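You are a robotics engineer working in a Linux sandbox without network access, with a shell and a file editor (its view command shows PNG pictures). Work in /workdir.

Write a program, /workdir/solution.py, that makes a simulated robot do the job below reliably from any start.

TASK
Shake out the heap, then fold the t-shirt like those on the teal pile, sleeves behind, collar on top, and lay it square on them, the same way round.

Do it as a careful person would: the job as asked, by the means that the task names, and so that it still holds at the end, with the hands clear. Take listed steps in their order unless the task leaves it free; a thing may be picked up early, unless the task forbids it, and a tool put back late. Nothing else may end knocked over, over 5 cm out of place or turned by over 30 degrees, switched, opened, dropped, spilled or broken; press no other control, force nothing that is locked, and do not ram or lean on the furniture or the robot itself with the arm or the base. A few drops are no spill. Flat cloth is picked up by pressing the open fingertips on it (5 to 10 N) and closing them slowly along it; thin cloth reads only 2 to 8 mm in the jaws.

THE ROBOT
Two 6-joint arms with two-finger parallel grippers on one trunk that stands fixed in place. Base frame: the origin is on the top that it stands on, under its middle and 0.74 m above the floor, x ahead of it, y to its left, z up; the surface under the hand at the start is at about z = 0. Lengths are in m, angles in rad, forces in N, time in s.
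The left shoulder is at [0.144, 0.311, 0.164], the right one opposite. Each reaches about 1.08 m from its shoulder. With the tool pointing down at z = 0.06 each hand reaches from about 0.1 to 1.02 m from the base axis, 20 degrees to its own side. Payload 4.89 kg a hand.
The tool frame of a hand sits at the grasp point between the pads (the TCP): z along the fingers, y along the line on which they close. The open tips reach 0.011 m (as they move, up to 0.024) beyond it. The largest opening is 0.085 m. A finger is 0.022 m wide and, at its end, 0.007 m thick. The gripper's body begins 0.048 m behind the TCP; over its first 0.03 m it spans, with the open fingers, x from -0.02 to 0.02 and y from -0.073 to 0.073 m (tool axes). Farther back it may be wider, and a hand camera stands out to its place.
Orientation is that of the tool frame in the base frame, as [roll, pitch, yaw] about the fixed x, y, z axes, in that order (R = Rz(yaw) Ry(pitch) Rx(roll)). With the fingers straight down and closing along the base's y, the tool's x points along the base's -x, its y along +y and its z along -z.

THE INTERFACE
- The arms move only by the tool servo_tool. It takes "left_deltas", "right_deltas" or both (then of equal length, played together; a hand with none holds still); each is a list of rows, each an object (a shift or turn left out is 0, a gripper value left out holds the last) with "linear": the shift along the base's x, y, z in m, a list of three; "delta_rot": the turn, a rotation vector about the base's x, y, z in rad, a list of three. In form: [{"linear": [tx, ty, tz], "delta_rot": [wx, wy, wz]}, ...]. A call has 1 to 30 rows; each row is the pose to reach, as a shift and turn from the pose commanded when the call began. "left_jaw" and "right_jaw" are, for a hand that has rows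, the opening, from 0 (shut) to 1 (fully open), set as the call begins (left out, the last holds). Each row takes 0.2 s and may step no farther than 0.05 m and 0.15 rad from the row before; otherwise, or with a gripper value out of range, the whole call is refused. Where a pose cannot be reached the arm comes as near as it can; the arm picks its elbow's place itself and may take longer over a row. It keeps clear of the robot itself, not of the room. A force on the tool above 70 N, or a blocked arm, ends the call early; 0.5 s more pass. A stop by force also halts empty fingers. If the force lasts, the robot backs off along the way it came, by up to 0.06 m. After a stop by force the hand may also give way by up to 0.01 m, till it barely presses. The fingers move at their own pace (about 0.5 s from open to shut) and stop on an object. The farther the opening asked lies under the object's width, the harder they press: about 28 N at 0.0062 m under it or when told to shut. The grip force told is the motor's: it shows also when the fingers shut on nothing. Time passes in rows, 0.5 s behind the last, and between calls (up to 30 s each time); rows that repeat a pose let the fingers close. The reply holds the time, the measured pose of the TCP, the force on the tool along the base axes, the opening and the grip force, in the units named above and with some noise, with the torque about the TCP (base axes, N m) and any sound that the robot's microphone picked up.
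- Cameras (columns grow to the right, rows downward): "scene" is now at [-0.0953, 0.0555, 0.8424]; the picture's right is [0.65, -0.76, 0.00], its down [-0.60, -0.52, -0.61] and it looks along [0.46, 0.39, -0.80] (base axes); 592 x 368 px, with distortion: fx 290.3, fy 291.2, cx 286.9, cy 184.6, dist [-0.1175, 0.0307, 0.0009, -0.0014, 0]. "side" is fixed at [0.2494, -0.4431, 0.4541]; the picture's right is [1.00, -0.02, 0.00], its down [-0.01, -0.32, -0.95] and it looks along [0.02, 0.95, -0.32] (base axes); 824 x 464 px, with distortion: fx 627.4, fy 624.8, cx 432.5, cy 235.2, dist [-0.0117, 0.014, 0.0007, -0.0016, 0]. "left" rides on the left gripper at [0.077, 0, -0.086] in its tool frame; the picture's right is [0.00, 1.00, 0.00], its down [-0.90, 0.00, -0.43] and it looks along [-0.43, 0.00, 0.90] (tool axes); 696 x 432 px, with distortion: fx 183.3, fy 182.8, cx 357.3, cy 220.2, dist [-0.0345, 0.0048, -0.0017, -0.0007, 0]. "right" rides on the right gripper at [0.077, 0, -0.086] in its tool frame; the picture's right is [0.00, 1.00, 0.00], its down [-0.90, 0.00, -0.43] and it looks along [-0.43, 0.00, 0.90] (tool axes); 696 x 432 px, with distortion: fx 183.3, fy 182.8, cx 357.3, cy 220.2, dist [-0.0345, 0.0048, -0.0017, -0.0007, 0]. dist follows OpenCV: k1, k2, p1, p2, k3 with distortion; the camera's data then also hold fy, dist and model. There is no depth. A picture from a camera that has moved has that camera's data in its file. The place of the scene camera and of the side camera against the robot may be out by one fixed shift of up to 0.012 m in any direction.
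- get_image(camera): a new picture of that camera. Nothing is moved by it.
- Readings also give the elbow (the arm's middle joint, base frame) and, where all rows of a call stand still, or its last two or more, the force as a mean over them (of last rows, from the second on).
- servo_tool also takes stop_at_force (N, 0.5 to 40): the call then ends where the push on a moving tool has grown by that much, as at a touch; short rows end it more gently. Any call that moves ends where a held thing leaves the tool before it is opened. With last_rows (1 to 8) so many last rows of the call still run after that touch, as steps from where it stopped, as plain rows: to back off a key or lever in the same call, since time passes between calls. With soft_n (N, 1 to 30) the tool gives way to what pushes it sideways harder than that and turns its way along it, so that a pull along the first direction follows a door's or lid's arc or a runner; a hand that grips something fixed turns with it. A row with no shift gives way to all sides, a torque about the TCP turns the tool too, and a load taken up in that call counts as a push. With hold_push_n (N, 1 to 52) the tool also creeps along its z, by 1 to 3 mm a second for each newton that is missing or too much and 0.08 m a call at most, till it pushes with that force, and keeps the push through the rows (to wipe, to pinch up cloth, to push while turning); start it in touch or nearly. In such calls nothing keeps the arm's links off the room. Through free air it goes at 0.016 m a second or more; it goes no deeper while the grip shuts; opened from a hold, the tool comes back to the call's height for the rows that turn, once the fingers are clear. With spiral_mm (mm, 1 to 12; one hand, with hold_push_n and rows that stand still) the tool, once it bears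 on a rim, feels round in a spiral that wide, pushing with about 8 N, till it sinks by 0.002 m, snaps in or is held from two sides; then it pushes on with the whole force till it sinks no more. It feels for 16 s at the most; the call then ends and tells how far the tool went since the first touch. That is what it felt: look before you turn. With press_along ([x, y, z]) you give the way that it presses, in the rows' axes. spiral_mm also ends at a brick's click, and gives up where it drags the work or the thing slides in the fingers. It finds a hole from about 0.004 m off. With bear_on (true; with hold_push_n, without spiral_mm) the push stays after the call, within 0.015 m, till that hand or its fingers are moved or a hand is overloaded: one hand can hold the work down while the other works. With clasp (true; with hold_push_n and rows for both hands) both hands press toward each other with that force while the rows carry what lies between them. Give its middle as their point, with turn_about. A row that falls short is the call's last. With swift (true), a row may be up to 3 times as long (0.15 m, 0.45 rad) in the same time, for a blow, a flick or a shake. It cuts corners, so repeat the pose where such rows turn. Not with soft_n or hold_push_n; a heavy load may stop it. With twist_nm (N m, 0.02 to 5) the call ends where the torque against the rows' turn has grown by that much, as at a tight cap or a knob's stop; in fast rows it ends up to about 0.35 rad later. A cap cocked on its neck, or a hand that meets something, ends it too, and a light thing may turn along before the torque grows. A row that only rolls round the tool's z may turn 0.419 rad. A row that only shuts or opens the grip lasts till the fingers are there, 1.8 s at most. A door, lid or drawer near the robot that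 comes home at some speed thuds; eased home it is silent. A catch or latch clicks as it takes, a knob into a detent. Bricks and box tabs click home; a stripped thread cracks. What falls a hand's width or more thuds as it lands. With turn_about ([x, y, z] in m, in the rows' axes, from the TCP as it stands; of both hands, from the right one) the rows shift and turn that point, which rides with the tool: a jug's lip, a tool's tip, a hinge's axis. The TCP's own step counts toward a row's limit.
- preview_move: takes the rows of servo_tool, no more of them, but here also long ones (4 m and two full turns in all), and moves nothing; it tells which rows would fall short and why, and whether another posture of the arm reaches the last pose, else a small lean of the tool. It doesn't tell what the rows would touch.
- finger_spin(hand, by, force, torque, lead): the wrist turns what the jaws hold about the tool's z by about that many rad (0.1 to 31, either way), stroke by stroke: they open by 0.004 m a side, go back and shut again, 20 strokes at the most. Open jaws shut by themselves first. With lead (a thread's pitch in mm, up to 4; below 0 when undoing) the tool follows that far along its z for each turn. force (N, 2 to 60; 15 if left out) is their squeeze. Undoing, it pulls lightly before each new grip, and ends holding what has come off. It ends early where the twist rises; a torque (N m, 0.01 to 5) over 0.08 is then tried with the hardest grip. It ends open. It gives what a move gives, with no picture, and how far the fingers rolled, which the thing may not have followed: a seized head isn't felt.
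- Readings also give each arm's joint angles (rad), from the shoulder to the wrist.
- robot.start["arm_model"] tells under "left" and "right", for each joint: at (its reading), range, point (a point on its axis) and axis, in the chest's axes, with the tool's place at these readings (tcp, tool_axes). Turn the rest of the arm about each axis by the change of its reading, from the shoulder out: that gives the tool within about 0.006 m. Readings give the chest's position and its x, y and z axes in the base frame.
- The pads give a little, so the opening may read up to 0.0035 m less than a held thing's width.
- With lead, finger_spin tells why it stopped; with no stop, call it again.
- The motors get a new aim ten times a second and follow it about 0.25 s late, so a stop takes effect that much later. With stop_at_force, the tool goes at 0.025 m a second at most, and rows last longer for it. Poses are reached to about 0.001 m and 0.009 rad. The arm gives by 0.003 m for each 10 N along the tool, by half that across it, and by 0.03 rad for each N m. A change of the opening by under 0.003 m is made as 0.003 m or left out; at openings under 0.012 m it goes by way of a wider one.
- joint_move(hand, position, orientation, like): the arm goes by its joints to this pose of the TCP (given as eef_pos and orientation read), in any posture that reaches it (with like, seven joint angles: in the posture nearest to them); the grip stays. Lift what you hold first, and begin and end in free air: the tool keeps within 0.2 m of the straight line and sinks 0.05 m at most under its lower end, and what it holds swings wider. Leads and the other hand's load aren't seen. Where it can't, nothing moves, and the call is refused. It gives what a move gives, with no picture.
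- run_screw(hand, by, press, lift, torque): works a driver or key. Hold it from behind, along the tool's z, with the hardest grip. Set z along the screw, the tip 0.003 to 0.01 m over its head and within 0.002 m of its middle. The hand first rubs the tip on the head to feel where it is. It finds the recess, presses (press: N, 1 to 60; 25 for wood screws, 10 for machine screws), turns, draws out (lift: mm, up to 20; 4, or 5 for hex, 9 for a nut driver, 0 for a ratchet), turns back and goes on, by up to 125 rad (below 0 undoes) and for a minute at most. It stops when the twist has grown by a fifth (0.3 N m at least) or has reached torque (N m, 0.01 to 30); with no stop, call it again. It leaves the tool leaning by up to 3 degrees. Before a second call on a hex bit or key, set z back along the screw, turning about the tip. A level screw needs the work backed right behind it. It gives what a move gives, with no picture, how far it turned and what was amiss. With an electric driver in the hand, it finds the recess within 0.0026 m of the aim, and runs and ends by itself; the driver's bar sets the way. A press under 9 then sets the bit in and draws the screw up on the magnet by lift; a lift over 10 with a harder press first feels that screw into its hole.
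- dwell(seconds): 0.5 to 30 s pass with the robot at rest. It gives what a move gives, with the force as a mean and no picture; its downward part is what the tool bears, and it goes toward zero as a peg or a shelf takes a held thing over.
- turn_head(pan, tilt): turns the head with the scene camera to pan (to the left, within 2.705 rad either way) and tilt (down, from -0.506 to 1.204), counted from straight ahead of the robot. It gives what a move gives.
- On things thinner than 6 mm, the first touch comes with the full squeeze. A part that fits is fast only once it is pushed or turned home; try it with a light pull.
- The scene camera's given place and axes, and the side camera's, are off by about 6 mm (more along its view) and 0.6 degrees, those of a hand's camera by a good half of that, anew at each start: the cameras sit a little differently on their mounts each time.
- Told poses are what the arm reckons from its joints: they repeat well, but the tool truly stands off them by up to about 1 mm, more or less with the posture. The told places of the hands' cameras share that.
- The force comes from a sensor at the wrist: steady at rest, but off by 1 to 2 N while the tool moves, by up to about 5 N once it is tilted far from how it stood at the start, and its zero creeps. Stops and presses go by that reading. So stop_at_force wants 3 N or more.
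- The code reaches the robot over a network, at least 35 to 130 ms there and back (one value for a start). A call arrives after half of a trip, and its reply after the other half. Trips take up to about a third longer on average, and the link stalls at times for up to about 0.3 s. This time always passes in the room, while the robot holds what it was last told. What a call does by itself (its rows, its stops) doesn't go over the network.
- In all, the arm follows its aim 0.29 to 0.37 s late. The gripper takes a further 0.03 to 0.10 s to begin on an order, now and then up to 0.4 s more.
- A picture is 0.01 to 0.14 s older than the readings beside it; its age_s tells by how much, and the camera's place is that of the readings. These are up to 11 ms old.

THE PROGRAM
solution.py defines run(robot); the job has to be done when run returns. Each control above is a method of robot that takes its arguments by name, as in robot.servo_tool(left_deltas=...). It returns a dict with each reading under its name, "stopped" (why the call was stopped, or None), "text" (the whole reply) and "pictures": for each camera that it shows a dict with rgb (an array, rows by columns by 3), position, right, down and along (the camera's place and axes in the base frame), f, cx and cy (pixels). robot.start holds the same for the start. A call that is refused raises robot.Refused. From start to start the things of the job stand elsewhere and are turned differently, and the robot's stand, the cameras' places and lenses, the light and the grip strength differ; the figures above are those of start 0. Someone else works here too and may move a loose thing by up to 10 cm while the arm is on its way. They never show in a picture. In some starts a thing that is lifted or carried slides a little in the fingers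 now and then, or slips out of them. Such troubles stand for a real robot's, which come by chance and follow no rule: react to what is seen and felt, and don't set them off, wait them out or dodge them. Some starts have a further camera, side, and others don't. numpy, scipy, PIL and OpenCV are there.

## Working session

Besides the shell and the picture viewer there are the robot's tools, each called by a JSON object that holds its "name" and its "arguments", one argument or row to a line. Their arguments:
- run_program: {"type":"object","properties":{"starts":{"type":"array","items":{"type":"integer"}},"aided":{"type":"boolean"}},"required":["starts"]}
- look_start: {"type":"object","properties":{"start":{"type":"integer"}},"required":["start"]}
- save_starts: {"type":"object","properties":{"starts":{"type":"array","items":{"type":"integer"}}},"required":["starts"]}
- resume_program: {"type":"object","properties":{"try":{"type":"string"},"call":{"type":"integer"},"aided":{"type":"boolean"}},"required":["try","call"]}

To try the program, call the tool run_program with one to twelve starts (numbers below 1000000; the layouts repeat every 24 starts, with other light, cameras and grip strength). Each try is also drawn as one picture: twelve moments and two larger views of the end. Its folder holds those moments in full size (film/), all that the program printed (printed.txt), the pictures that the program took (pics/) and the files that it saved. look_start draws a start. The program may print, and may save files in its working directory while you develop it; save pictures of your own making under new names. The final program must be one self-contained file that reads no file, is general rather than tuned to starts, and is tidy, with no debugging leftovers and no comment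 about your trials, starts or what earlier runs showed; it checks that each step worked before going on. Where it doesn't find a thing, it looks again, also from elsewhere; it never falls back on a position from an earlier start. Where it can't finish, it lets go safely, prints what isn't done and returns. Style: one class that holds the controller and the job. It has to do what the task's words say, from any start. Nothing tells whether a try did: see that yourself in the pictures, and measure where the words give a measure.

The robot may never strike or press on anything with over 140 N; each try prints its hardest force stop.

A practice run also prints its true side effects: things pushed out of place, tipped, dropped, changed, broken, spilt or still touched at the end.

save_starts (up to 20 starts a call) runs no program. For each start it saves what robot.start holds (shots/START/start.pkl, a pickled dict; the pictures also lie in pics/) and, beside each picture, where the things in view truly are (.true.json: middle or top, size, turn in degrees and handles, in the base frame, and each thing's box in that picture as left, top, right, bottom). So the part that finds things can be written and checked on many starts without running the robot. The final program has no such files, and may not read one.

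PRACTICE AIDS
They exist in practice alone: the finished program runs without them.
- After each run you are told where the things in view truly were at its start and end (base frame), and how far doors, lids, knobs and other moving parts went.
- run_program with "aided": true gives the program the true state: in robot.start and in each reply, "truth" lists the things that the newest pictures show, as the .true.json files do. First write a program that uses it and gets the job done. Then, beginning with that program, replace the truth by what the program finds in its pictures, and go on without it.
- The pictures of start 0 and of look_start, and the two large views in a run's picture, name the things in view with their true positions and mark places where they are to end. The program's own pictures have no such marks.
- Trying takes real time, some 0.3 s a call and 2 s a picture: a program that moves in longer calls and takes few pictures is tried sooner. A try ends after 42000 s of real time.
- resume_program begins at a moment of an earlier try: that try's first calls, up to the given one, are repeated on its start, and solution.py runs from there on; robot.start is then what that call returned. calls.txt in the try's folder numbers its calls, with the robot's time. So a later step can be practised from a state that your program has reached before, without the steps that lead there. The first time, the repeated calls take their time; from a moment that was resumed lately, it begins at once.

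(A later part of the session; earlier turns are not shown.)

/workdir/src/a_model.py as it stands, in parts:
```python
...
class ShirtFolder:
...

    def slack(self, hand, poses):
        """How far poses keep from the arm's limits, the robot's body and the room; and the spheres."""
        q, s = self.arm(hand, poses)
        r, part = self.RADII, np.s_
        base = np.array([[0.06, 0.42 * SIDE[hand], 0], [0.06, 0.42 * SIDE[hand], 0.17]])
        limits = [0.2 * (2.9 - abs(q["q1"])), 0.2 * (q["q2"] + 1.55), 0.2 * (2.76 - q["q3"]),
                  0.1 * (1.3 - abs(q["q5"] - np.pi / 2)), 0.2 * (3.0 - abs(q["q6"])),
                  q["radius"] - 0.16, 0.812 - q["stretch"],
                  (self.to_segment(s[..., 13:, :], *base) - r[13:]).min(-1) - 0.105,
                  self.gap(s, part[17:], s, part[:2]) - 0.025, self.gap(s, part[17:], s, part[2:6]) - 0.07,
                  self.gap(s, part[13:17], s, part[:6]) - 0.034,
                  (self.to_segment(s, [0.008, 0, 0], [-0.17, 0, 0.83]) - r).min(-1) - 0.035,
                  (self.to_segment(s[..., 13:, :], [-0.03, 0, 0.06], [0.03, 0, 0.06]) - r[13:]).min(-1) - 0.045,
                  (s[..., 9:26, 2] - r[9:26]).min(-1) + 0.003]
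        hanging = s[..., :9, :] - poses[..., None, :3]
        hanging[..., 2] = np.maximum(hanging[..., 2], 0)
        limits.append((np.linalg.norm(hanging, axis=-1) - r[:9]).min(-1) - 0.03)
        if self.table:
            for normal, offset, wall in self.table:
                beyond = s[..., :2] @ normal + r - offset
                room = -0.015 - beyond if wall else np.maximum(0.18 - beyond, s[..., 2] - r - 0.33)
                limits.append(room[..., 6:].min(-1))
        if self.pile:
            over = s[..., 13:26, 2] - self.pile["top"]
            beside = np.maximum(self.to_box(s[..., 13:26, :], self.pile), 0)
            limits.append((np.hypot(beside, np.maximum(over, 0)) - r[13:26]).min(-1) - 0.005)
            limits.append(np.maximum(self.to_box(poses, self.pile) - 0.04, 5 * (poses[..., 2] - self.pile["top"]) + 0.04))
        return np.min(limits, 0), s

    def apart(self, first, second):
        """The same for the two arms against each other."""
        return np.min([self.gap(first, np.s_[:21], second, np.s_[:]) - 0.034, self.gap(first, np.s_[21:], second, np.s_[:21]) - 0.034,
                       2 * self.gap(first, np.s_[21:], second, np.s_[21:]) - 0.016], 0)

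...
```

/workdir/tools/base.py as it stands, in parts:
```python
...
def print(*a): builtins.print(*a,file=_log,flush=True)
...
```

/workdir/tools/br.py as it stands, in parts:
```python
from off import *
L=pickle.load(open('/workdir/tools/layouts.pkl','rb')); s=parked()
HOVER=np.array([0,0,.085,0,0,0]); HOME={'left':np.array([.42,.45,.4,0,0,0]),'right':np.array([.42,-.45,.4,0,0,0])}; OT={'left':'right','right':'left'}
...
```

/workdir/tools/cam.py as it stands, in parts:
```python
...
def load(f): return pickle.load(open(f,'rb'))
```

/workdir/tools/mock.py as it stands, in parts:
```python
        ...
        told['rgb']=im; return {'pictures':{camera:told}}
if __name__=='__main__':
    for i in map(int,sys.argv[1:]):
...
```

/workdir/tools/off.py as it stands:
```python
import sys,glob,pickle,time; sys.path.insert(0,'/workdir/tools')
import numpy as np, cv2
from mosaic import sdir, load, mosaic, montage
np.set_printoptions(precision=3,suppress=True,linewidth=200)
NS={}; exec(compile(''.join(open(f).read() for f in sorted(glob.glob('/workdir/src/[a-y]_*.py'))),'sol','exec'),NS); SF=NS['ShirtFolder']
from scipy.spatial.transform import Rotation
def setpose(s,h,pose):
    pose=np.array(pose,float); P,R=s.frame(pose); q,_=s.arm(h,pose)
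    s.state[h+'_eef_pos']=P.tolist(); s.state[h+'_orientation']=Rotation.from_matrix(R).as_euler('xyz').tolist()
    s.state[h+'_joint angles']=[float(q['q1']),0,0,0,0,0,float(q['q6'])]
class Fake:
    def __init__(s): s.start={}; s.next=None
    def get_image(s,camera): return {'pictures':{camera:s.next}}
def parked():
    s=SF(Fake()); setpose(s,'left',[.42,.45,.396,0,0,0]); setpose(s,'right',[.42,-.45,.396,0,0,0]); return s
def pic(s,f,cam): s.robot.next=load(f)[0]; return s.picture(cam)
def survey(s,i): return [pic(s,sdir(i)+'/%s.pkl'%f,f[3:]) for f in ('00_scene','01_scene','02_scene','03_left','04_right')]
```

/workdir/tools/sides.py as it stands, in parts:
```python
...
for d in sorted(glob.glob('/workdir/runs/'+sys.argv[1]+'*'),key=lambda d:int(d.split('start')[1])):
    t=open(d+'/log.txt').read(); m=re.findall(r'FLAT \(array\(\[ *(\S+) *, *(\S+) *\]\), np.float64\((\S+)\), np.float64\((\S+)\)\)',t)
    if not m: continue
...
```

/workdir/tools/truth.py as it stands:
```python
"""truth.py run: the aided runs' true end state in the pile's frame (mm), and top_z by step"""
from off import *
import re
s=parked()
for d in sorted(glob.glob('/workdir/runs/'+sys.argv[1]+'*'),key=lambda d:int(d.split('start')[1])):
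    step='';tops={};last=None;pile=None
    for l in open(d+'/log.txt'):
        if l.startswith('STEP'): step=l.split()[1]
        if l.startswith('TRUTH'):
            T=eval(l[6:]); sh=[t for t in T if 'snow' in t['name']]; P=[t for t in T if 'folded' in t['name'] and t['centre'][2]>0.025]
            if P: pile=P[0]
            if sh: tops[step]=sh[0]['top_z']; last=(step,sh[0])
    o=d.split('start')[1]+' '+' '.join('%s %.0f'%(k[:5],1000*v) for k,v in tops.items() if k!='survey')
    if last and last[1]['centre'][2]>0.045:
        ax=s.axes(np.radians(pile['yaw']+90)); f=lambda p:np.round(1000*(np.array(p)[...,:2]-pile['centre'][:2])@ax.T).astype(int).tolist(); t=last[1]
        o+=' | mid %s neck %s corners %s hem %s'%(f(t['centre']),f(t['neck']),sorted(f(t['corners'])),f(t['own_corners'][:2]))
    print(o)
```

```bash
cd /workdir; for d in runs/038*; do echo == $d $(grep STEP $d/log.txt | awk '{print $2}' | tr '\n' ' '); grep -E "CHECK|BRUSH|FAIL" $d/log.txt | sed 's/np.float64//g' | cut -c1-200; done; tools/py tools/truth.py 038; tools/py tools/fin.py 038
```

```text
== runs/038_start1081 survey take_off fold_side spread_out shake_out turn_over fold_side halve stack square_up check
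CHECK 243.9 over 0.008 along [-0.     0.     0.005 -0.004  0.002] left [0.009 0.007 0.007 0.009 0.01 ] scores [0.825 0.974 0.966 0.926 0.98 ] aside 0.014
BRUSH (-0.07, 0) (-0.008, 0)
CHECK 253.6 over 0.011 along [-0.004 -0.005  0.    -0.008 -0.002] left [0.009 0.005 0.006 0.008 0.01 ] scores [0.873 0.965 0.964 0.949 0.981] aside 0.014
BRUSH (0.055, (0.007086455185285874)) (0, (-0.02017291037057175))
CHECK 262.1 over 0.011 along [-0.001 -0.     0.    -0.003 -0.001] left [0.003 0.003 0.004 0.001 0.004] scores [0.885 0.972 0.958 0.977 0.983] aside 0.003
CHECK 263.9 over 0.009 along [-0.001  0.     0.001 -0.002 -0.001] left [0.004 0.004 0.005 0.002 0.005] scores [0.878 0.973 0.959 0.977 0.982] aside 0.004
== runs/038_start1082 survey take_off fold_side spread_out shake_out turn_over fold_side halve stack square_up check
CHECK 206.2 over 0.023 along [0.018 0.026 0.013 0.023 0.011] left [-0.01  -0.005 -0.003 -0.011 -0.011] scores [0.773 0.962 0.925 0.98  0.869] aside -0.022
BRUSH (-0.07, 0) (-0.008, 0)
CHECK 215.3 over 0.023 along [0.015 0.022 0.011 0.02  0.009] left [-0.01  -0.006 -0.002 -0.011 -0.011] scores [0.821 0.96  0.899 0.971 0.897] aside -0.021
BRUSH (0.055, (-0.01041926673613135)) (0, (0.024))
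CHECK 223.5 over 0.017 along [0.017 0.022 0.018 0.021 0.015] left [0.002 0.    0.003 0.002 0.004] scores [0.905 0.971 0.867 0.984 0.961] aside -0.001
CHECK 225.2 over 0.017 along [0.018 0.022 0.018 0.021 0.015] left [0.002 0.    0.003 0.001 0.004] scores [0.907 0.97  0.865 0.984 0.96 ] aside -0.001
== runs/038_start1084 survey take_off fold_side spread_out shake_out turn_over fold_side halve stack square_up let_go square_up let_go take_off
CHECK 258.6 over 0.014 along [0.008 0.01  0.011 0.005 0.008] left [0.01  0.005 0.007 0.01  0.011] scores [0.885 0.926 0.951 0.973 0.975] aside 0.013
BRUSH (-0.07, 0) (-0.008, 0)
FAIL square_up 262.7 the left hand fell short of its goal
CHECK 266.2 over 0.014 along [0.008 0.01  0.011 0.005 0.007] left [0.01  0.005 0.007 0.01  0.011] scores [0.897 0.945 0.961 0.978 0.98 ] aside 0.013
BRUSH (-0.07, 0) (-0.008, 0)
FAIL square_up 269.4 the left hand fell short of its goal
CHECK 272.8 over 0.014 along [0.008 0.01  0.011 0.005 0.008] left [0.01  0.006 0.007 0.01  0.011] scores [0.899 0.945 0.962 0.977 0.98 ] aside 0.013
== runs/038_start1085 survey take_off fold_side spread_out shake_out turn_over fold_side halve stack square_up check
CHECK 231.8 over 0.007 along [0.01  0.011 0.012 0.008 0.011] left [0.012 0.005 0.007 0.01  0.012] scores [0.932 0.914 0.937 0.91  0.979] aside 0.013
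BRUSH (-0.07, 0) (-0.008, 0)
CHECK 241.6 over 0.007 along [0.006 0.008 0.008 0.005 0.008] left [0.01  0.005 0.007 0.009 0.011] scores [0.945 0.91  0.939 0.936 0.982] aside 0.012
BRUSH (0.055, (0.0060972239199355745)) (0, (-0.018194447839871147))
CHECK 249.9 over 0.006 along [0.01  0.014 0.01  0.012 0.009] left [0.001 0.001 0.004 0.001 0.002] scores [0.923 0.926 0.931 0.979 0.977] aside -0.002
CHECK 251.8 over 0.006 along [0.01  0.014 0.01  0.012 0.01 ] left [0.001 0.001 0.004 0.001 0.002] scores [0.922 0.927 0.929 0.98  0.977] aside -0.001
== runs/038_start1087 survey take_off fold_side spread_out shake_out turn_over fold_side halve stack square_up check
CHECK 250.9 over 0.013 along [-0.005  0.    -0.004 -0.007 -0.007] left [0.01  0.008 0.009 0.01  0.013] scores [0.885 0.965 0.958 0.943 0.976] aside 0.010
BRUSH (-0.07, 0) (-0.008, 0)
CHECK 260.3 over 0.013 along [-0.007 -0.004 -0.007 -0.009 -0.01 ] left [0.01  0.006 0.01  0.009 0.012] scores [0.908 0.912 0.966 0.961 0.98 ] aside 0.009
BRUSH (0.055, (0.004582080812260612)) (0, (-0.015164161624521224))
CHECK 268.6 over 0.015 along [-0.005 -0.001 -0.006 -0.006 -0.008] left [0.007 0.005 0.01  0.005 0.009] scores [0.902 0.913 0.964 0.954 0.97 ] aside 0.004
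CHECK 270.2 over 0.015 along [-0.005 -0.001 -0.006 -0.006 -0.008] left [0.007 0.005 0.01  0.005 0.009] scores [0.901 0.91  0.966 0.957 0.97 ] aside 0.004
== runs/038_start1089 survey take_off fold_side spread_out shake_out turn_over fold_side halve stack square_up check
CHECK 245.2 over 0.011 along [0.007 0.008 0.011 0.004 0.006] left [0.009 0.005 0.005 0.009 0.009] scores [0.897 0.977 0.923 0.963 0.972] aside 0.011
BRUSH (-0.07, 0) (-0.008, 0)
CHECK 256.0 over 0.011 along [0.003 0.004 0.008 0.001 0.004] left [0.009 0.004 0.006 0.009 0.009] scores [0.907 0.952 0.946 0.977 0.975] aside 0.012
BRUSH (0.055, (0.006055621596104961)) (0, (-0.01811124319220992))
CHECK 264.9 over 0.021 along [0.007 0.011 0.009 0.007 0.006] left [-0.001  0.     0.003 -0.002  0.001] scores [0.844 0.973 0.941 0.987 0.95 ] aside -0.002
CHECK 267.0 over 0.019 along [0.008 0.011 0.009 0.007 0.006] left [-0.     0.001  0.003 -0.002  0.001] scores [0.845 0.973 0.935 0.988 0.952] aside -0.002
== runs/038_start1091 survey take_off fold_side spread_out shake_out turn_over fold_side halve stack square_up check
CHECK 223.9 over 0.013 along [0.014 0.018 0.01  0.015 0.009] left [-0.002 -0.001  0.004 -0.005 -0.001] scores [0.833 0.962 0.89  0.977 0.942] aside -0.010
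BRUSH (-0.07, 0) (-0.008, 0)
CHECK 232.8 over 0.013 along [0.008 0.015 0.006 0.01  0.004] left [-0.002 -0.001  0.004 -0.004 -0.002] scores [0.869 0.953 0.905 0.982 0.954] aside -0.010
BRUSH (0.055, (-0.004833090745850468)) (0, (0.015666181491700938))
CHECK 241.2 over 0.010 along [0.011 0.014 0.009 0.011 0.009] left [0.004 0.001 0.007 0.002 0.005] scores [0.917 0.967 0.925 0.986 0.977] aside 0.001
CHECK 243.0 over 0.010 along [0.011 0.015 0.009 0.011 0.009] left [0.004 0.002 0.007 0.002 0.006] scores [0.916 0.967 0.924 0.986 0.975] aside 0.001
== runs/038_start1092 survey take_off fold_side spread_out shake_out turn_over fold_side halve stack square_up check
CHECK 213.2 over 0.015 along [ 0.005  0.004  0.007 -0.     0.008] left [ 0.    -0.008 -0.003 -0.002  0.003] scores [0.853 0.882 0.934 0.902 0.959] aside 0.006
BRUSH (-0.07, 0) (-0.008, 0)
CHECK 222.0 over 0.017 along [ 0.001  0.001  0.005 -0.003  0.004] left [-0.002 -0.009 -0.005 -0.003  0.001] scores [0.896 0.904 0.913 0.932 0.959] aside 0.004
CHECK 223.7 over 0.016 along [ 0.001  0.001  0.006 -0.003  0.004] left [-0.002 -0.009 -0.005 -0.003  0.001] scores [0.895 0.9   0.912 0.93  0.958] aside 0.005
== runs/038_start1093 survey take_off fold_side spread_out shake_out turn_over fold_side halve stack square_up check
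CHECK 222.9 over 0.014 along [0.008 0.01  0.01  0.007 0.007] left [-0.006 -0.007 -0.004 -0.007 -0.005] scores [0.927 0.977 0.964 0.987 0.977] aside -0.007
BRUSH (-0.07, 0) (-0.008, 0)
CHECK 232.3 over 0.014 along [0.004 0.006 0.006 0.003 0.003] left [-0.006 -0.008 -0.004 -0.007 -0.005] scores [0.929 0.97  0.938 0.987 0.97 ] aside -0.007
CHECK 234.1 over 0.014 along [0.004 0.006 0.006 0.003 0.003] left [-0.006 -0.008 -0.004 -0.007 -0.005] scores [0.929 0.968 0.939 0.987 0.971] aside -0.007
== runs/038_start1094 survey take_off fold_side spread_out shake_out turn_over fold_side halve stack square_up check
CHECK 235.2 over 0.013 along [0.012 0.016 0.011 0.012 0.009] left [-0.004 -0.003 -0.    -0.005 -0.004] scores [0.858 0.957 0.944 0.986 0.943] aside -0.008
BRUSH (-0.07, 0) (-0.008, 0)
CHECK 245.2 over 0.013 along [0.009 0.013 0.008 0.01  0.006] left [-0.005 -0.004 -0.001 -0.006 -0.005] scores [0.891 0.947 0.934 0.985 0.967] aside -0.009
BRUSH (0.055, (-0.004539490326291298)) (0, (0.015078980652582596))
CHECK 253.7 over 0.009 along [0.012 0.015 0.013 0.012 0.01 ] left [ 0.001 -0.001  0.002 -0.     0.002] scores [0.924 0.924 0.944 0.983 0.973] aside -0.000
CHECK 255.3 over 0.009 along [0.012 0.015 0.013 0.012 0.01 ] left [ 0.001 -0.001  0.002 -0.     0.002] scores [0.921 0.924 0.946 0.982 0.973] aside 0.000
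== runs/038_start1095 survey take_off fold_side spread_out shake_out turn_over fold_side halve stack square_up check
CHECK 237.7 over 0.009 along [0.014 0.016 0.015 0.016 0.011] left [-0.004 -0.005 -0.003 -0.004 -0.004] scores [0.926 0.974 0.956 0.975 0.958] aside -0.006
BRUSH (-0.07, 0) (-0.008, 0)
CHECK 246.4 over 0.008 along [0.011 0.013 0.012 0.012 0.009] left [-0.005 -0.006 -0.003 -0.005 -0.004] scores [0.94  0.964 0.957 0.981 0.972] aside -0.006
CHECK 248.1 over 0.008 along [0.011 0.013 0.012 0.011 0.009] left [-0.004 -0.005 -0.003 -0.004 -0.004] scores [0.944 0.963 0.955 0.982 0.972] aside -0.005
== runs/038_start1102 survey take_off fold_side spread_out shake_out turn_over fold_side halve stack square_up check
CHECK 237.7 over 0.010 along [0.015 0.016 0.014 0.016 0.014] left [-0.006 -0.005 -0.004 -0.007 -0.007] scores [0.923 0.963 0.97  0.985 0.963] aside -0.008
BRUSH (-0.07, 0) (-0.008, 0)
CHECK 247.4 over 0.010 along [0.012 0.013 0.012 0.011 0.011] left [-0.006 -0.006 -0.004 -0.007 -0.007] scores [0.929 0.964 0.941 0.983 0.966] aside -0.008
CHECK 249.2 over 0.009 along [0.011 0.012 0.011 0.011 0.011] left [-0.006 -0.006 -0.004 -0.007 -0.007] scores [0.926 0.963 0.94  0.984 0.966] aside -0.008
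1081 sprea 111 shake 34 turn_ 27 fold_ 39 halve 37 stack 108 squar 80 check 80 | mid [-19, -2] neck [100, 0] corners [[-109, -85], [-105, 83], [82, -95], [103, 55]] hem [[60, 16], [74, -42]]
1082 sprea 111 shake 42 turn_ 29 fold_ 33 halve 40 stack 107 squar 80 check 80 | mid [-8, 0] neck [116, -9] corners [[-103, -82], [-103, 86], [95, 98], [98, -95]] hem [[67, 9], [59, -53]]
1084 sprea 111 shake 39 turn_ 33 fold_ 37 halve 36 stack 106 squar 84 take_ 84 | mid [-18, 5] neck [99, 9] corners [[-110, 81], [-108, -82], [82, 87], [94, -87]] hem [[58, 57], [88, -64]]
1085 sprea 111 shake 38 turn_ 22 fold_ 31 halve 39 stack 107 squar 80 check 80 | mid [-14, -1] neck [106, -4] corners [[-107, -86], [-95, 83], [95, 76], [101, -83]] hem [[79, 5], [70, -35]]
1087 sprea 111 shake 36 turn_ 23 fold_ 33 halve 34 stack 111 squar 79 check 79 | mid [-23, -1] neck [93, 6] corners [[-115, -84], [-111, 88], [69, 99], [75, -89]] hem [[72, 24], [72, -59]]
1089 sprea 110 shake 40 turn_ 27 fold_ 39 halve 45 stack 111 squar 78 check 78 | mid [-14, -3] neck [104, -6] corners [[-108, 86], [-105, -73], [83, -110], [112, 48]] hem [[53, 18], [87, -64]]
1091 sprea 111 shake 42 turn_ 31 fold_ 34 halve 48 stack 110 squar 81 check 81 | mid [-14, 0] neck [113, 2] corners [[-116, -76], [-102, 87], [102, -76], [118, 56]] hem [[72, 16], [73, -39]]
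1092 sprea 111 shake 38 turn_ 36 fold_ 37 halve 44 stack 105 squar 81 check 81 | mid [-22, -1] neck [94, 8] corners [[-124, 63], [-106, -90], [73, 92], [96, -80]] hem [[47, 40], [58, -11]]
1093 sprea 111 shake 41 turn_ 24 fold_ 30 halve 32 stack 110 squar 76 check 76 | mid [-15, -2] neck [104, -12] corners [[-109, 85], [-106, -87], [87, 86], [95, -89]] hem [[71, 46], [82, -57]]
1094 sprea 111 shake 40 turn_ 21 fold_ 27 halve 36 stack 106 squar 76 check 76 | mid [-13, 1] neck [109, -1] corners [[-110, 81], [-100, -89], [92, 98], [98, -88]] hem [[56, 36], [74, -34]]
1095 sprea 111 shake 45 turn_ 31 fold_ 46 halve 40 stack 105 squar 85 check 85 | mid [-12, 0] neck [106, -10] corners [[-106, -89], [-106, 78], [87, 85], [96, -95]] hem [[67, 15], [76, -32]]
1102 sprea 106 shake 41 turn_ 21 fold_ 40 halve 39 stack 110 squar 80 check 80 | mid [-15, 0] neck [112, -12] corners [[-111, -82], [-106, 80], [108, 58], [122, -65]] hem [[48, 39], [65, -13]]
1081 top -4 bot 4 L -3 R 6 cam h 0.38 off 0.00
1082 top 13 bot -4 L 12 R 9 cam h 0.38 off 0.00
1084 top 1 bot 7 L 10 R 1 cam h 0.38 off 0.00
1085 top -1 bot -1 L -4 R 2 cam h 0.38 off 0.00
1087 top -9 bot 7 L 6 R 11 cam h 0.38 off 0.00
1089 top -1 bot 3 L -1 R 15 cam h 0.37 off 0.00
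1091 top 6 bot 5 L 4 R 2 cam h 0.38 off 0.00
1092 top -2 bot 13 L 7 R 0 cam h 0.38 off 0.01
1093 top -1 bot 4 L 7 R 11 cam h 0.38 off 0.00
1094 top 5 bot 2 L 5 R 4 cam h 0.38 off 0.00
1095 top 1 bot -0 L 5 R 4 cam h 0.38 off 0.00
1102 top 6 bot 1 L -3 R -0 cam h 0.38 off 0.00
```

View /workdir/view/a.png

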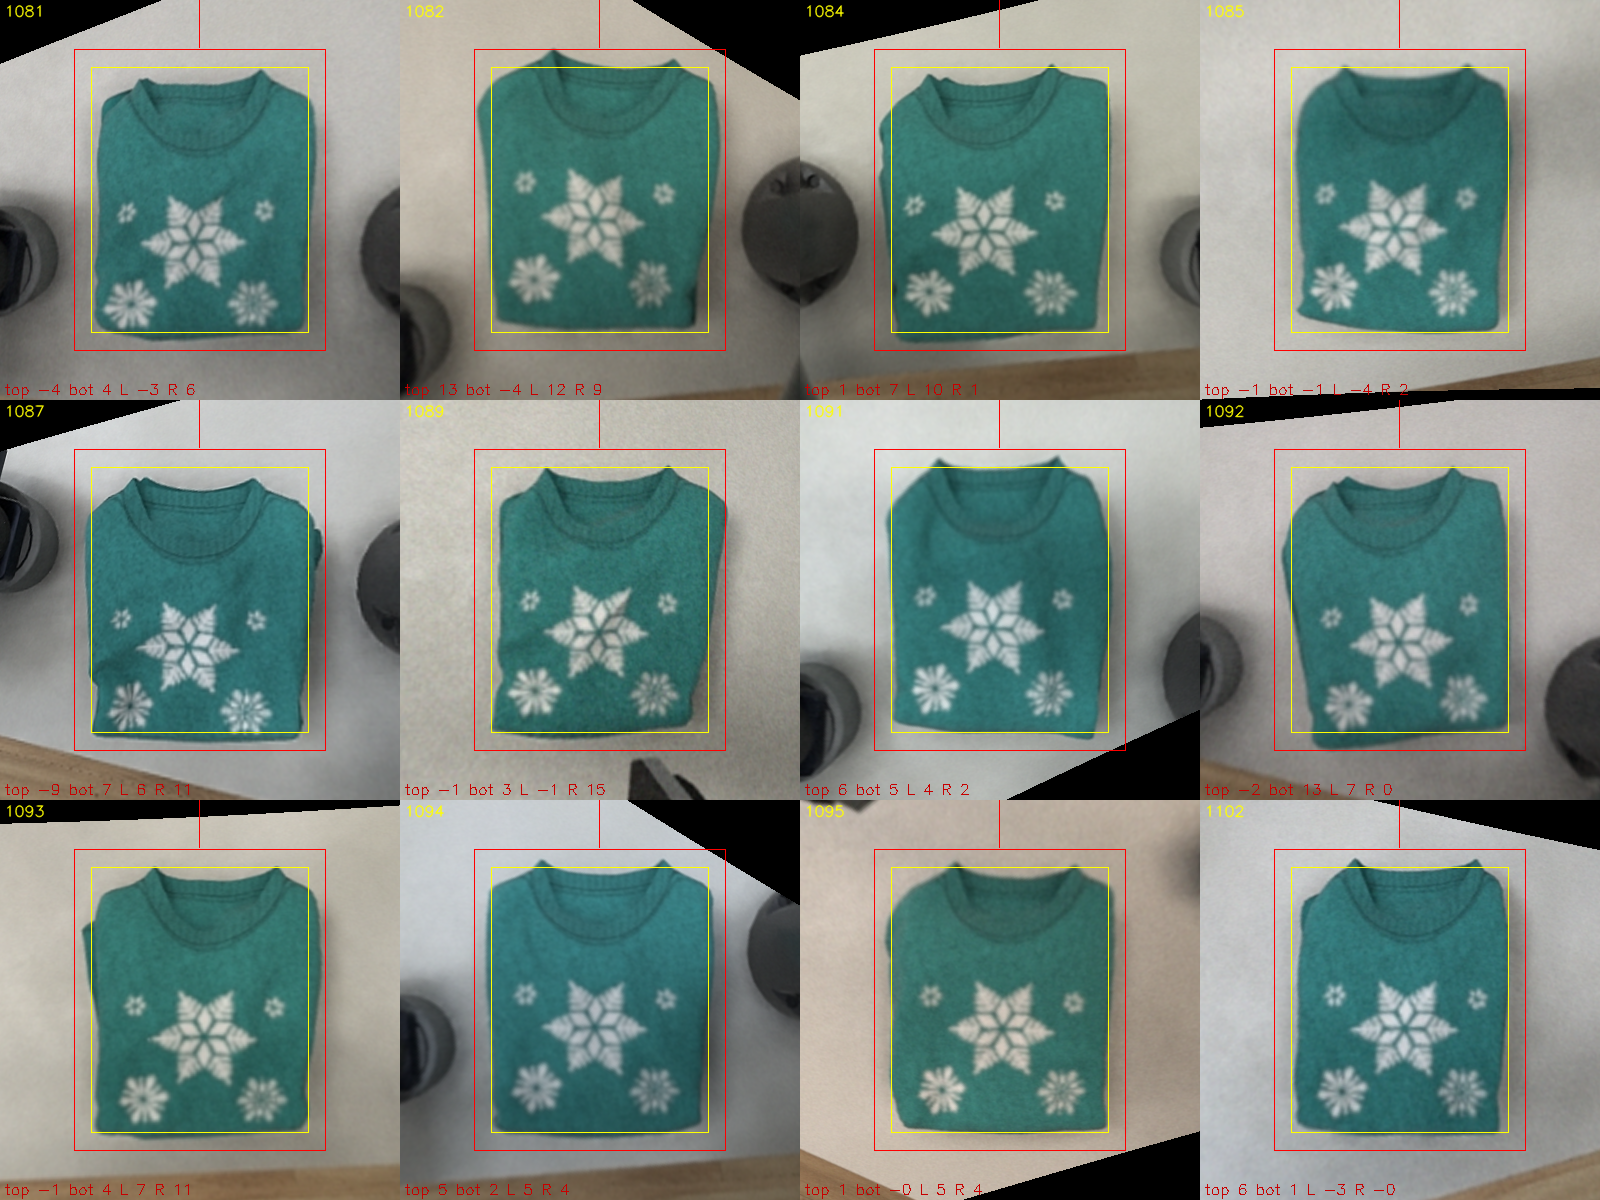

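```bash
cd /workdir && grep -v TRUTH runs/038_start1084/log.txt | grep -A22 "STEP square_up" | head -40 | cut -c1-250; tail -22 runs/038_start1084/calls.txt | cut -c1-200; for d in runs/038*; do echo $d $(grep -E "^HEM|AMISS" $d/log.txt | sed 's/np.float64//g' | tail -n +2| cut -c1-75 | sed -E 's/([0-9]\.[0-9]{4})[0-9]+/\1/g'); done
```

```text
STEP square_up 256.4 ()
    servo_tool 6 t 258.6 real 3 L [ 0.042  0.134  0.27  -1.993 -0.005 -0.003] [0.2, 0.1, -0.7] 0.0852 R [ 0.2   -0.     0.17   1.386  0.003 -0.004] [-0.1, 0.2, 0.7] 0.03 
CHECK 258.6 over 0.014 along [0.008 0.01  0.011 0.005 0.008] left [0.01  0.005 0.007 0.01  0.011] scores [0.885 0.926 0.951 0.973 0.975] aside 0.013
BRUSH (-0.07, 0) (-0.008, 0)
    servo_tool 9 t 261.6 real 2 L [ 0.005  0.21   0.184 -3.239  0.149 -0.013] [0.3, 0.4, -0.1] 0.0852 R [ 0.419 -0.45   0.4    0.002  0.002 -0.002] [0.2, -0.3, -0.2] 0.03 
    servo_tool 3 t 262.7 real 1 L [ 0.005  0.21   0.123 -3.229  0.153 -0.015] [0.5, 0.1, 0.1] 0.0852 R [ 0.419 -0.45   0.4    0.002 -0.     0.004] [-0.2, 0.3, 0.3] 0.03 
FAIL square_up 262.7 the left hand fell short of its goal
STEP let_go 262.7 ()
    servo_tool 5 t 264.7 real 1 L [ 0.004  0.21   0.209 -3.229  0.149 -0.013] [0.3, 0.1, -0.6] 0.0432 R [ 0.419 -0.45   0.485  0.002 -0.     0.004] [0.1, -0.1, 0.5] 0.042 
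DONE let_go 264.7 
STEP square_up 264.7 ()
    servo_tool 3 t 266.2 real 1 L [-0.001  0.193  0.271 -3.002  0.001 -0.004] [0.6, 0.3, -0.2] 0.0852 R [ 0.419 -0.45   0.485  0.002 -0.     0.004] [0.1, 0.1, 0.4] 0.042 
CHECK 266.2 over 0.014 along [0.008 0.01  0.011 0.005 0.007] left [0.01  0.005 0.007 0.01  0.011] scores [0.897 0.945 0.961 0.978 0.98 ] aside 0.013
BRUSH (-0.07, 0) (-0.008, 0)
    servo_tool 3 t 268.1 real 1 L [ 0.005  0.209  0.184 -3.233  0.152 -0.012] [0.2, 0.1, 0.4] 0.0852 R [ 0.42  -0.45   0.4    0.002  0.002  0.002] [-0.2, 0.3, 0.9] 0.042 
    servo_tool 3 t 269.4 real 1 L [ 0.005  0.21   0.126 -3.234  0.151 -0.014] [0.2, 0.2, 0.2] 0.0852 R [ 0.42  -0.45   0.4    0.002 -0.     0.004] [0.0, 0.2, 0.8] 0.042 
FAIL square_up 269.4 the left hand fell short of its goal
STEP let_go 269.4 ()
    servo_tool 5 t 271.3 real 2 L [ 0.005  0.21   0.211 -3.233  0.15  -0.012] [-0.1, 0.0, -0.4] 0.0424 R [ 0.42  -0.45   0.485  0.002 -0.     0.004] [0.3, 0.0, 0.5] 0.042 
DONE let_go 271.3 
STEP take_off 271.3 ()
    servo_tool 3 t 272.8 real 1 L [-0.001  0.193  0.27  -2.999  0.    -0.002] [0.3, -0.6, -0.3] 0.0852 R [ 0.42  -0.45   0.485  0.002 -0.     0.004] [0.0, 0.1, 0.4] 0.042 
CHECK 272.8 over 0.014 along [0.008 0.01  0.011 0.005 0.008] left [0.01  0.006 0.007 0.01  0.011] scores [0.899 0.945 0.962 0.977 0.98 ] aside 0.013
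ENOUGH shake_out
115 254.3 s get_image
116 254.5 s get_image
117 254.6 s get_image
118 256.4 s servo_tool
119 258.6 s servo_tool
120 258.7 s get_image
121 258.9 s get_image
122 259.0 s get_image
123 261.6 s servo_tool
124 262.7 s servo_tool
125 264.7 s servo_tool
126 266.2 s servo_tool
127 266.3 s get_image
128 266.5 s get_image
129 266.6 s get_image
130 268.1 s servo_tool
131 269.4 s servo_tool
132 271.3 s servo_tool
133 272.8 s servo_tool
134 272.9 s get_image
135 273.1 s get_image
136 273.3 s get_image
runs/038_start1081 HEM [2.258 0.99 ] print 0.0022 cut 0.00 area 0.098 length 0.316 HEM [-1.302 0.994] print 0.0001 cut 0.00 area 0.141 length 0.442 AMISS ((0.0), (0.2326))
runs/038_start1082 HEM [2.338 0.99 ] print 0.0024 cut 0.00 area 0.097 length 0.303 HEM [-1.062 1.002] print 0.0001 cut 0.00 area 0.138 length 0.441 AMISS ((5.6e-05), (0.1970))
runs/038_start1084 HEM [2.618 0.994] print 0.0020 cut 0.02 area 0.101 length 0.338 HEM [-1.342 0.998] print 0.0001 cut 0.00 area 0.140 length 0.436 AMISS ((1.2e-05), (0.2261))
runs/038_start1085 HEM [1.338 0.989] print 0.0021 cut 0.01 area 0.101 length 0.325 HEM [-1.542 0.999] print 0.0001 cut 0.00 area 0.139 length 0.435 AMISS ((1.9999e-05), (0.2198))
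runs/038_start1087 HEM [1.938 0.988] print 0.0023 cut 0.00 area 0.100 length 0.316 HEM [-1.302 1.001] print 0.0002 cut 0.00 area 0.146 length 0.445 AMISS ((0.0), (0.2380))
runs/038_start1089 HEM [0.378 0.986] print 0.0024 cut 0.00 area 0.097 length 0.321 HEM [2.618 0.997] print 0.0001 cut 0.02 area 0.143 length 0.439 AMISS ((0.0), (0.2342))
runs/038_start1091 HEM [2.498 0.988] print 0.0022 cut 0.00 area 0.098 length 0.316 HEM [-1.022 0.989] print 0.0001 cut 0.00 area 0.137 length 0.444 AMISS ((0.0), (0.2223))
runs/038_start1092 HEM [-2.342 0.988] print 0.0022 cut 0.00 area 0.098 length 0.318 HEM [1.178 0.989] print 0.0001 cut 0.03 area 0.137 length 0.439 AMISS ((0.0), (0.1998))
runs/038_start1093 HEM [0.138 0.99 ] print 0.0023 cut 0.00 area 0.097 length 0.326 HEM [2.618 0.999] print 0.0001 cut 0.00 area 0.143 length 0.438 AMISS ((0.0), (0.2339))
runs/038_start1094 HEM [2.258 0.994] print 0.0022 cut 0.00 area 0.100 length 0.316 HEM [-1.142 1.007] print 0.0002 cut 0.00 area 0.147 length 0.440 AMISS ((0.0), (0.2469))
runs/038_start1095 HEM [1.378 0.99 ] print 0.0027 cut 0.00 area 0.101 length 0.334 HEM [-1.662 0.995] print 0.0001 cut 0.00 area 0.138 length 0.441 AMISS ((0.0003), (0.1980))
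runs/038_start1102 HEM [0.058 0.986] print 0.0022 cut 0.00 area 0.099 length 0.310 HEM [2.618 0.991] print 0.0001 cut 0.00 area 0.145 length 0.443 AMISS ((0.0), (0.2461))
```

```bash
cd /workdir && tools/py tools/v.py 038 1081,1082,1084,1085,1087,1089 330 5 'spread_out_look#0' 'spread_out_look#1' 'spread_out_look#-1' 'halve_look#-1' 'stack_look#-1'; O=b tools/py tools/v.py 038 1091,1092,1093,1094,1095,1102 330 5 'spread_out_look#0' 'spread_out_look#1' 'spread_out_look#-1' 'halve_look#-1' 'stack_look#-1'
```

```text
(no output)
```

View /workdir/view/a.png

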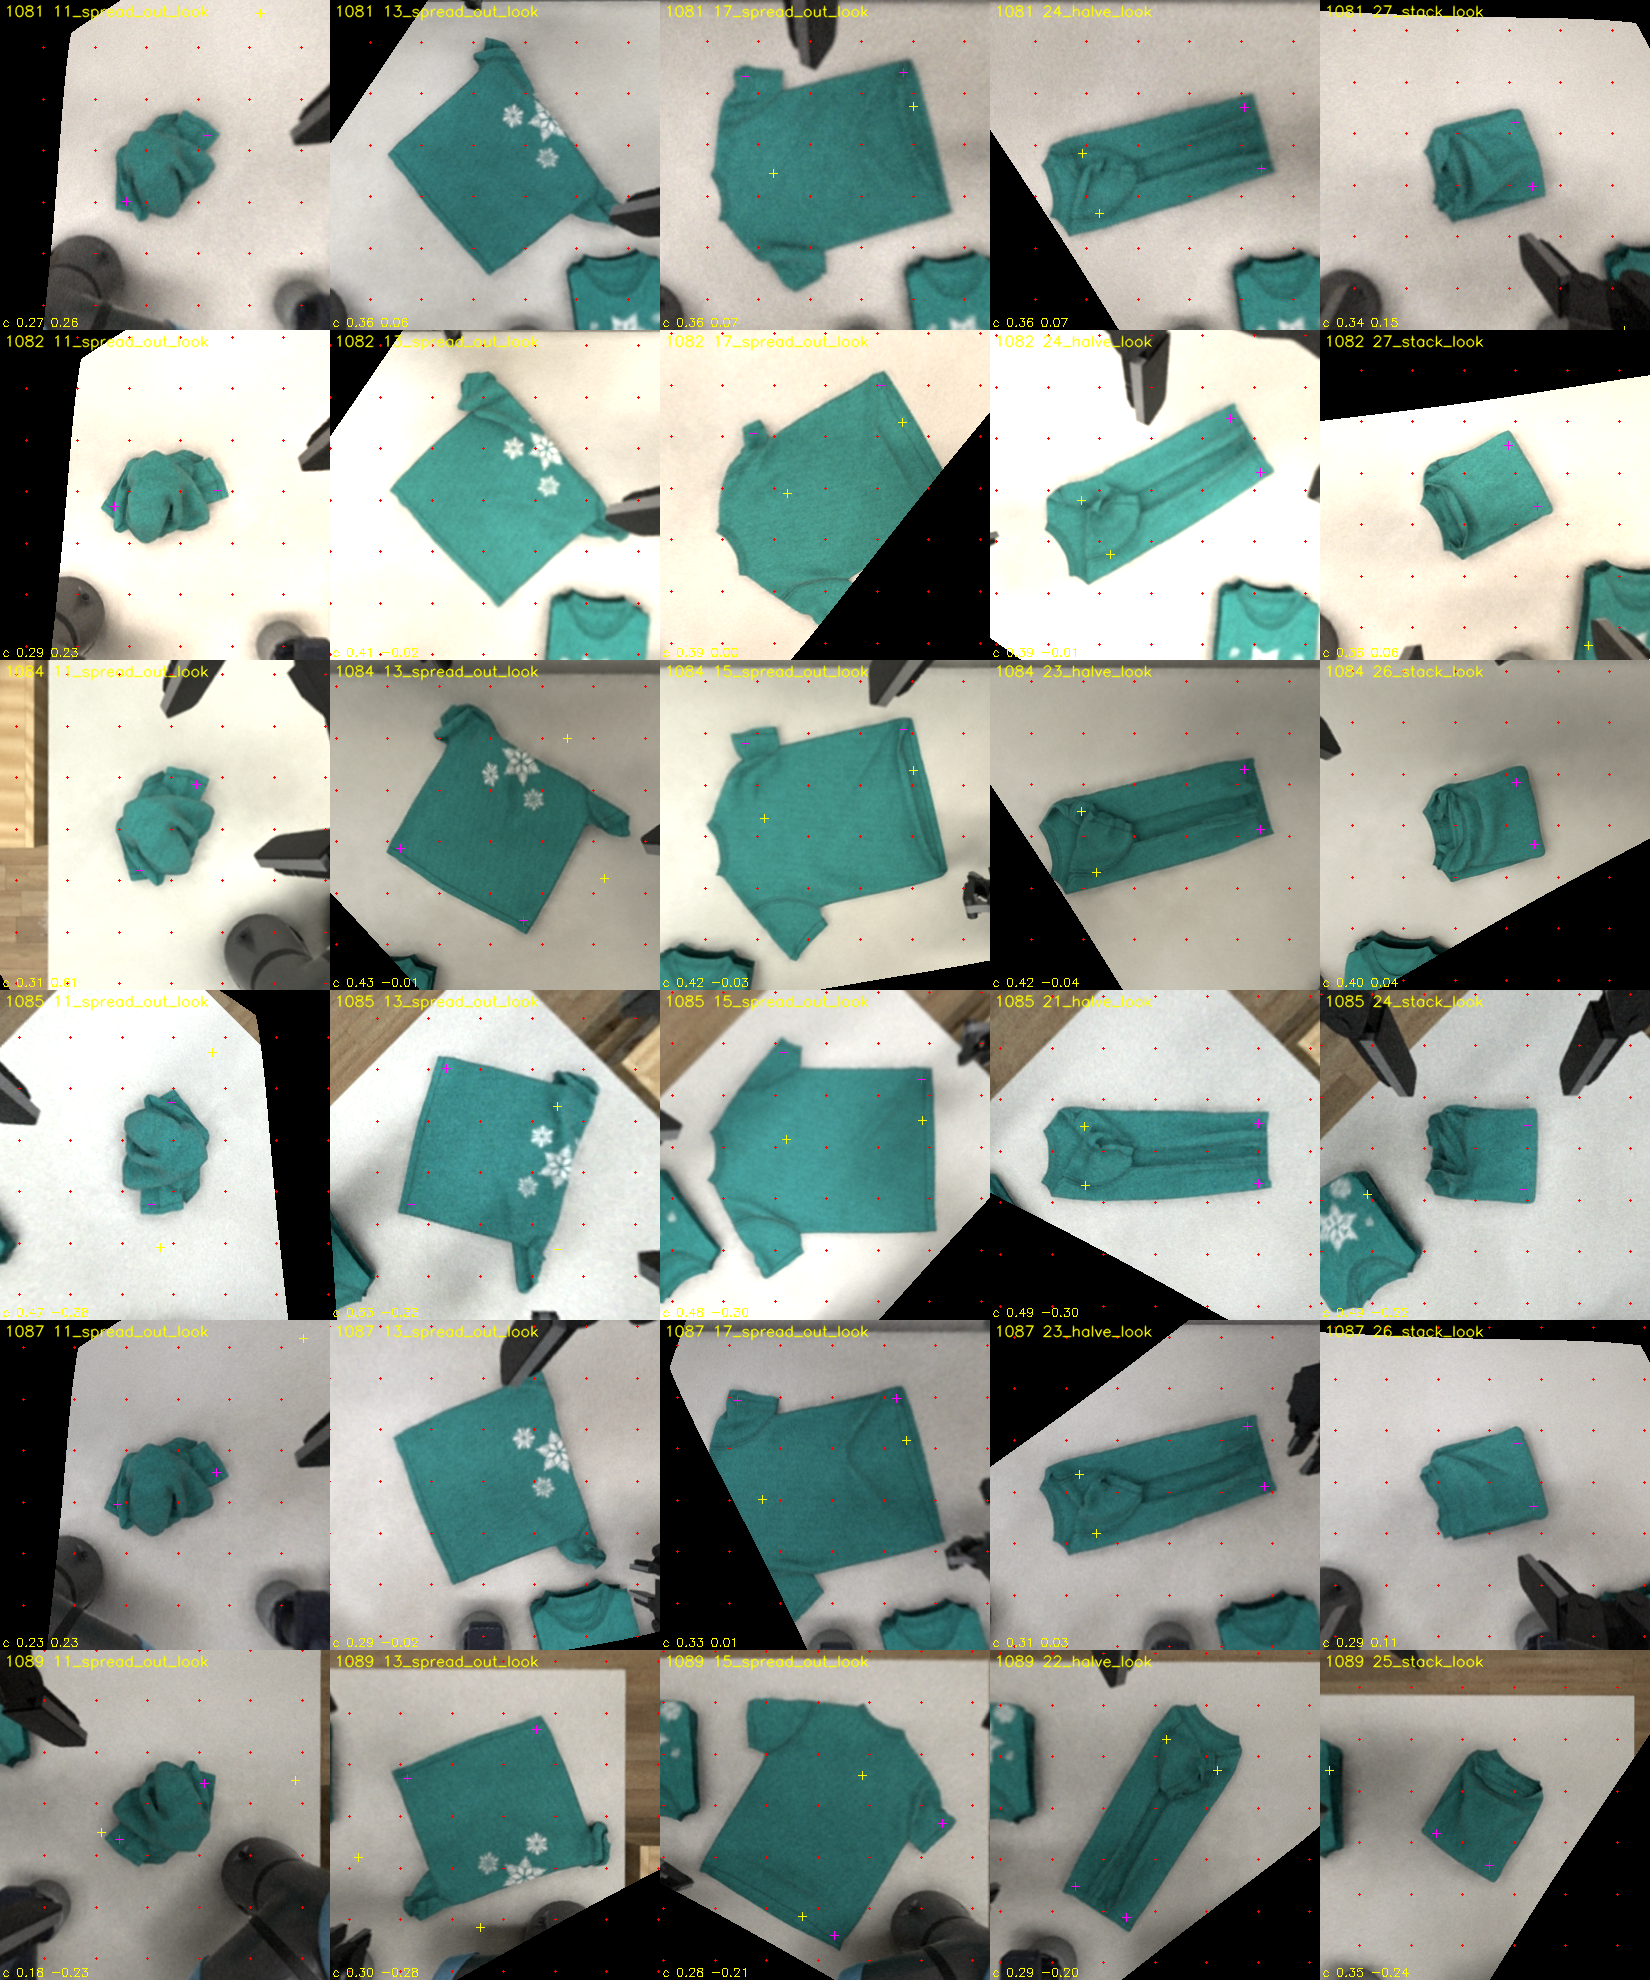

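```bash
cd /workdir && cat tools/off.py | head -40; cat > tools/lim.py <<'EOF'
from off import *
import inspect,textwrap,re
L=pickle.load(open('/workdir/tools/layouts.pkl','rb')); s=parked()
src=open('/workdir/src/a_model.py').read(); i=src.index('    def slack'); j=src.index('    def apart'); G={}; exec(src[:src.index('class ')],G)
exec(textwrap.dedent(src[i:j]).replace('np.min(limits, 0), s','np.array(limits), s, q'),G); lim=G['slack']; s.table=None; s.pile=None
names='q1 q2 q3 q5 q6 radius stretch base h-sh h-up w-up pole foot floor hang'.split()
if __name__=='__main__':
  for z in (0.184,0.14,0.123,0.1,0.08,0.057,0.036):
    l,sp,q=lim(s,'left',np.array([0.005,0.21,z,-3.229,0.153,-0.015])); print(z,{n:round(float(x),3) for n,x in zip(names,l) if x<0.04},{k:round(float(v),2) for k,v in q.items()})
EOF
tools/py tools/lim.py
```

```text
import sys,glob,pickle,time; sys.path.insert(0,'/workdir/tools')
import numpy as np, cv2
from mosaic import sdir, load, mosaic, montage
np.set_printoptions(precision=3,suppress=True,linewidth=200)
NS={}; exec(compile(''.join(open(f).read() for f in sorted(glob.glob('/workdir/src/[a-y]_*.py'))),'sol','exec'),NS); SF=NS['ShirtFolder']
from scipy.spatial.transform import Rotation
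def setpose(s,h,pose):
    pose=np.array(pose,float); P,R=s.frame(pose); q,_=s.arm(h,pose)
    s.state[h+'_eef_pos']=P.tolist(); s.state[h+'_orientation']=Rotation.from_matrix(R).as_euler('xyz').tolist()
    s.state[h+'_joint angles']=[float(q['q1']),0,0,0,0,0,float(q['q6'])]
class Fake:
    def __init__(s): s.start={}; s.next=None
    def get_image(s,camera): return {'pictures':{camera:s.next}}
def parked():
    s=SF(Fake()); setpose(s,'left',[.42,.45,.396,0,0,0]); setpose(s,'right',[.42,-.45,.396,0,0,0]); return s
def pic(s,f,cam): s.robot.next=load(f)[0]; return s.picture(cam)
def survey(s,i): return [pic(s,sdir(i)+'/%s.pkl'%f,f[3:]) for f in ('00_scene','01_scene','02_scene','03_left','04_right')]
0.184 {'h-sh': 0.027} {'q1': 0.96, 'q2': -0.87, 'q3': 2.39, 'q5': 1.69, 'q6': -2.27, 'radius': 0.21, 'stretch': 0.3}
0.14 {'h-sh': 0.011, 'h-up': 0.037} {'q1': 0.96, 'q2': -0.86, 'q3': 2.5, 'q5': 1.69, 'q6': -2.27, 'radius': 0.21, 'stretch': 0.26}
0.123 {'h-sh': 0.009, 'h-up': 0.036} {'q1': 0.96, 'q2': -0.86, 'q3': 2.55, 'q5': 1.69, 'q6': -2.27, 'radius': 0.21, 'stretch': 0.24}
0.1 {'q3': 0.031, 'h-sh': 0.009, 'h-up': 0.037} {'q1': 0.96, 'q2': -0.84, 'q3': 2.6, 'q5': 1.69, 'q6': -2.27, 'radius': 0.21, 'stretch': 0.22}
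0.08 {'q3': 0.022, 'h-sh': 0.006} {'q1': 0.96, 'q2': -0.82, 'q3': 2.65, 'q5': 1.69, 'q6': -2.27, 'radius': 0.21, 'stretch': 0.2}
0.057 {'q3': 0.011, 'base': 0.024, 'h-sh': 0.006, 'w-up': 0.027} {'q1': 0.96, 'q2': -0.78, 'q3': 2.71, 'q5': 1.69, 'q6': -2.27, 'radius': 0.21, 'stretch': 0.18}
0.036 {'q3': 0.001, 'base': 0.005, 'h-sh': 0.01, 'w-up': 0.009} {'q1': 0.96, 'q2': -0.74, 'q3': 2.76, 'q5': 1.69, 'q6': -2.27, 'radius': 0.21, 'stretch': 0.16}
```

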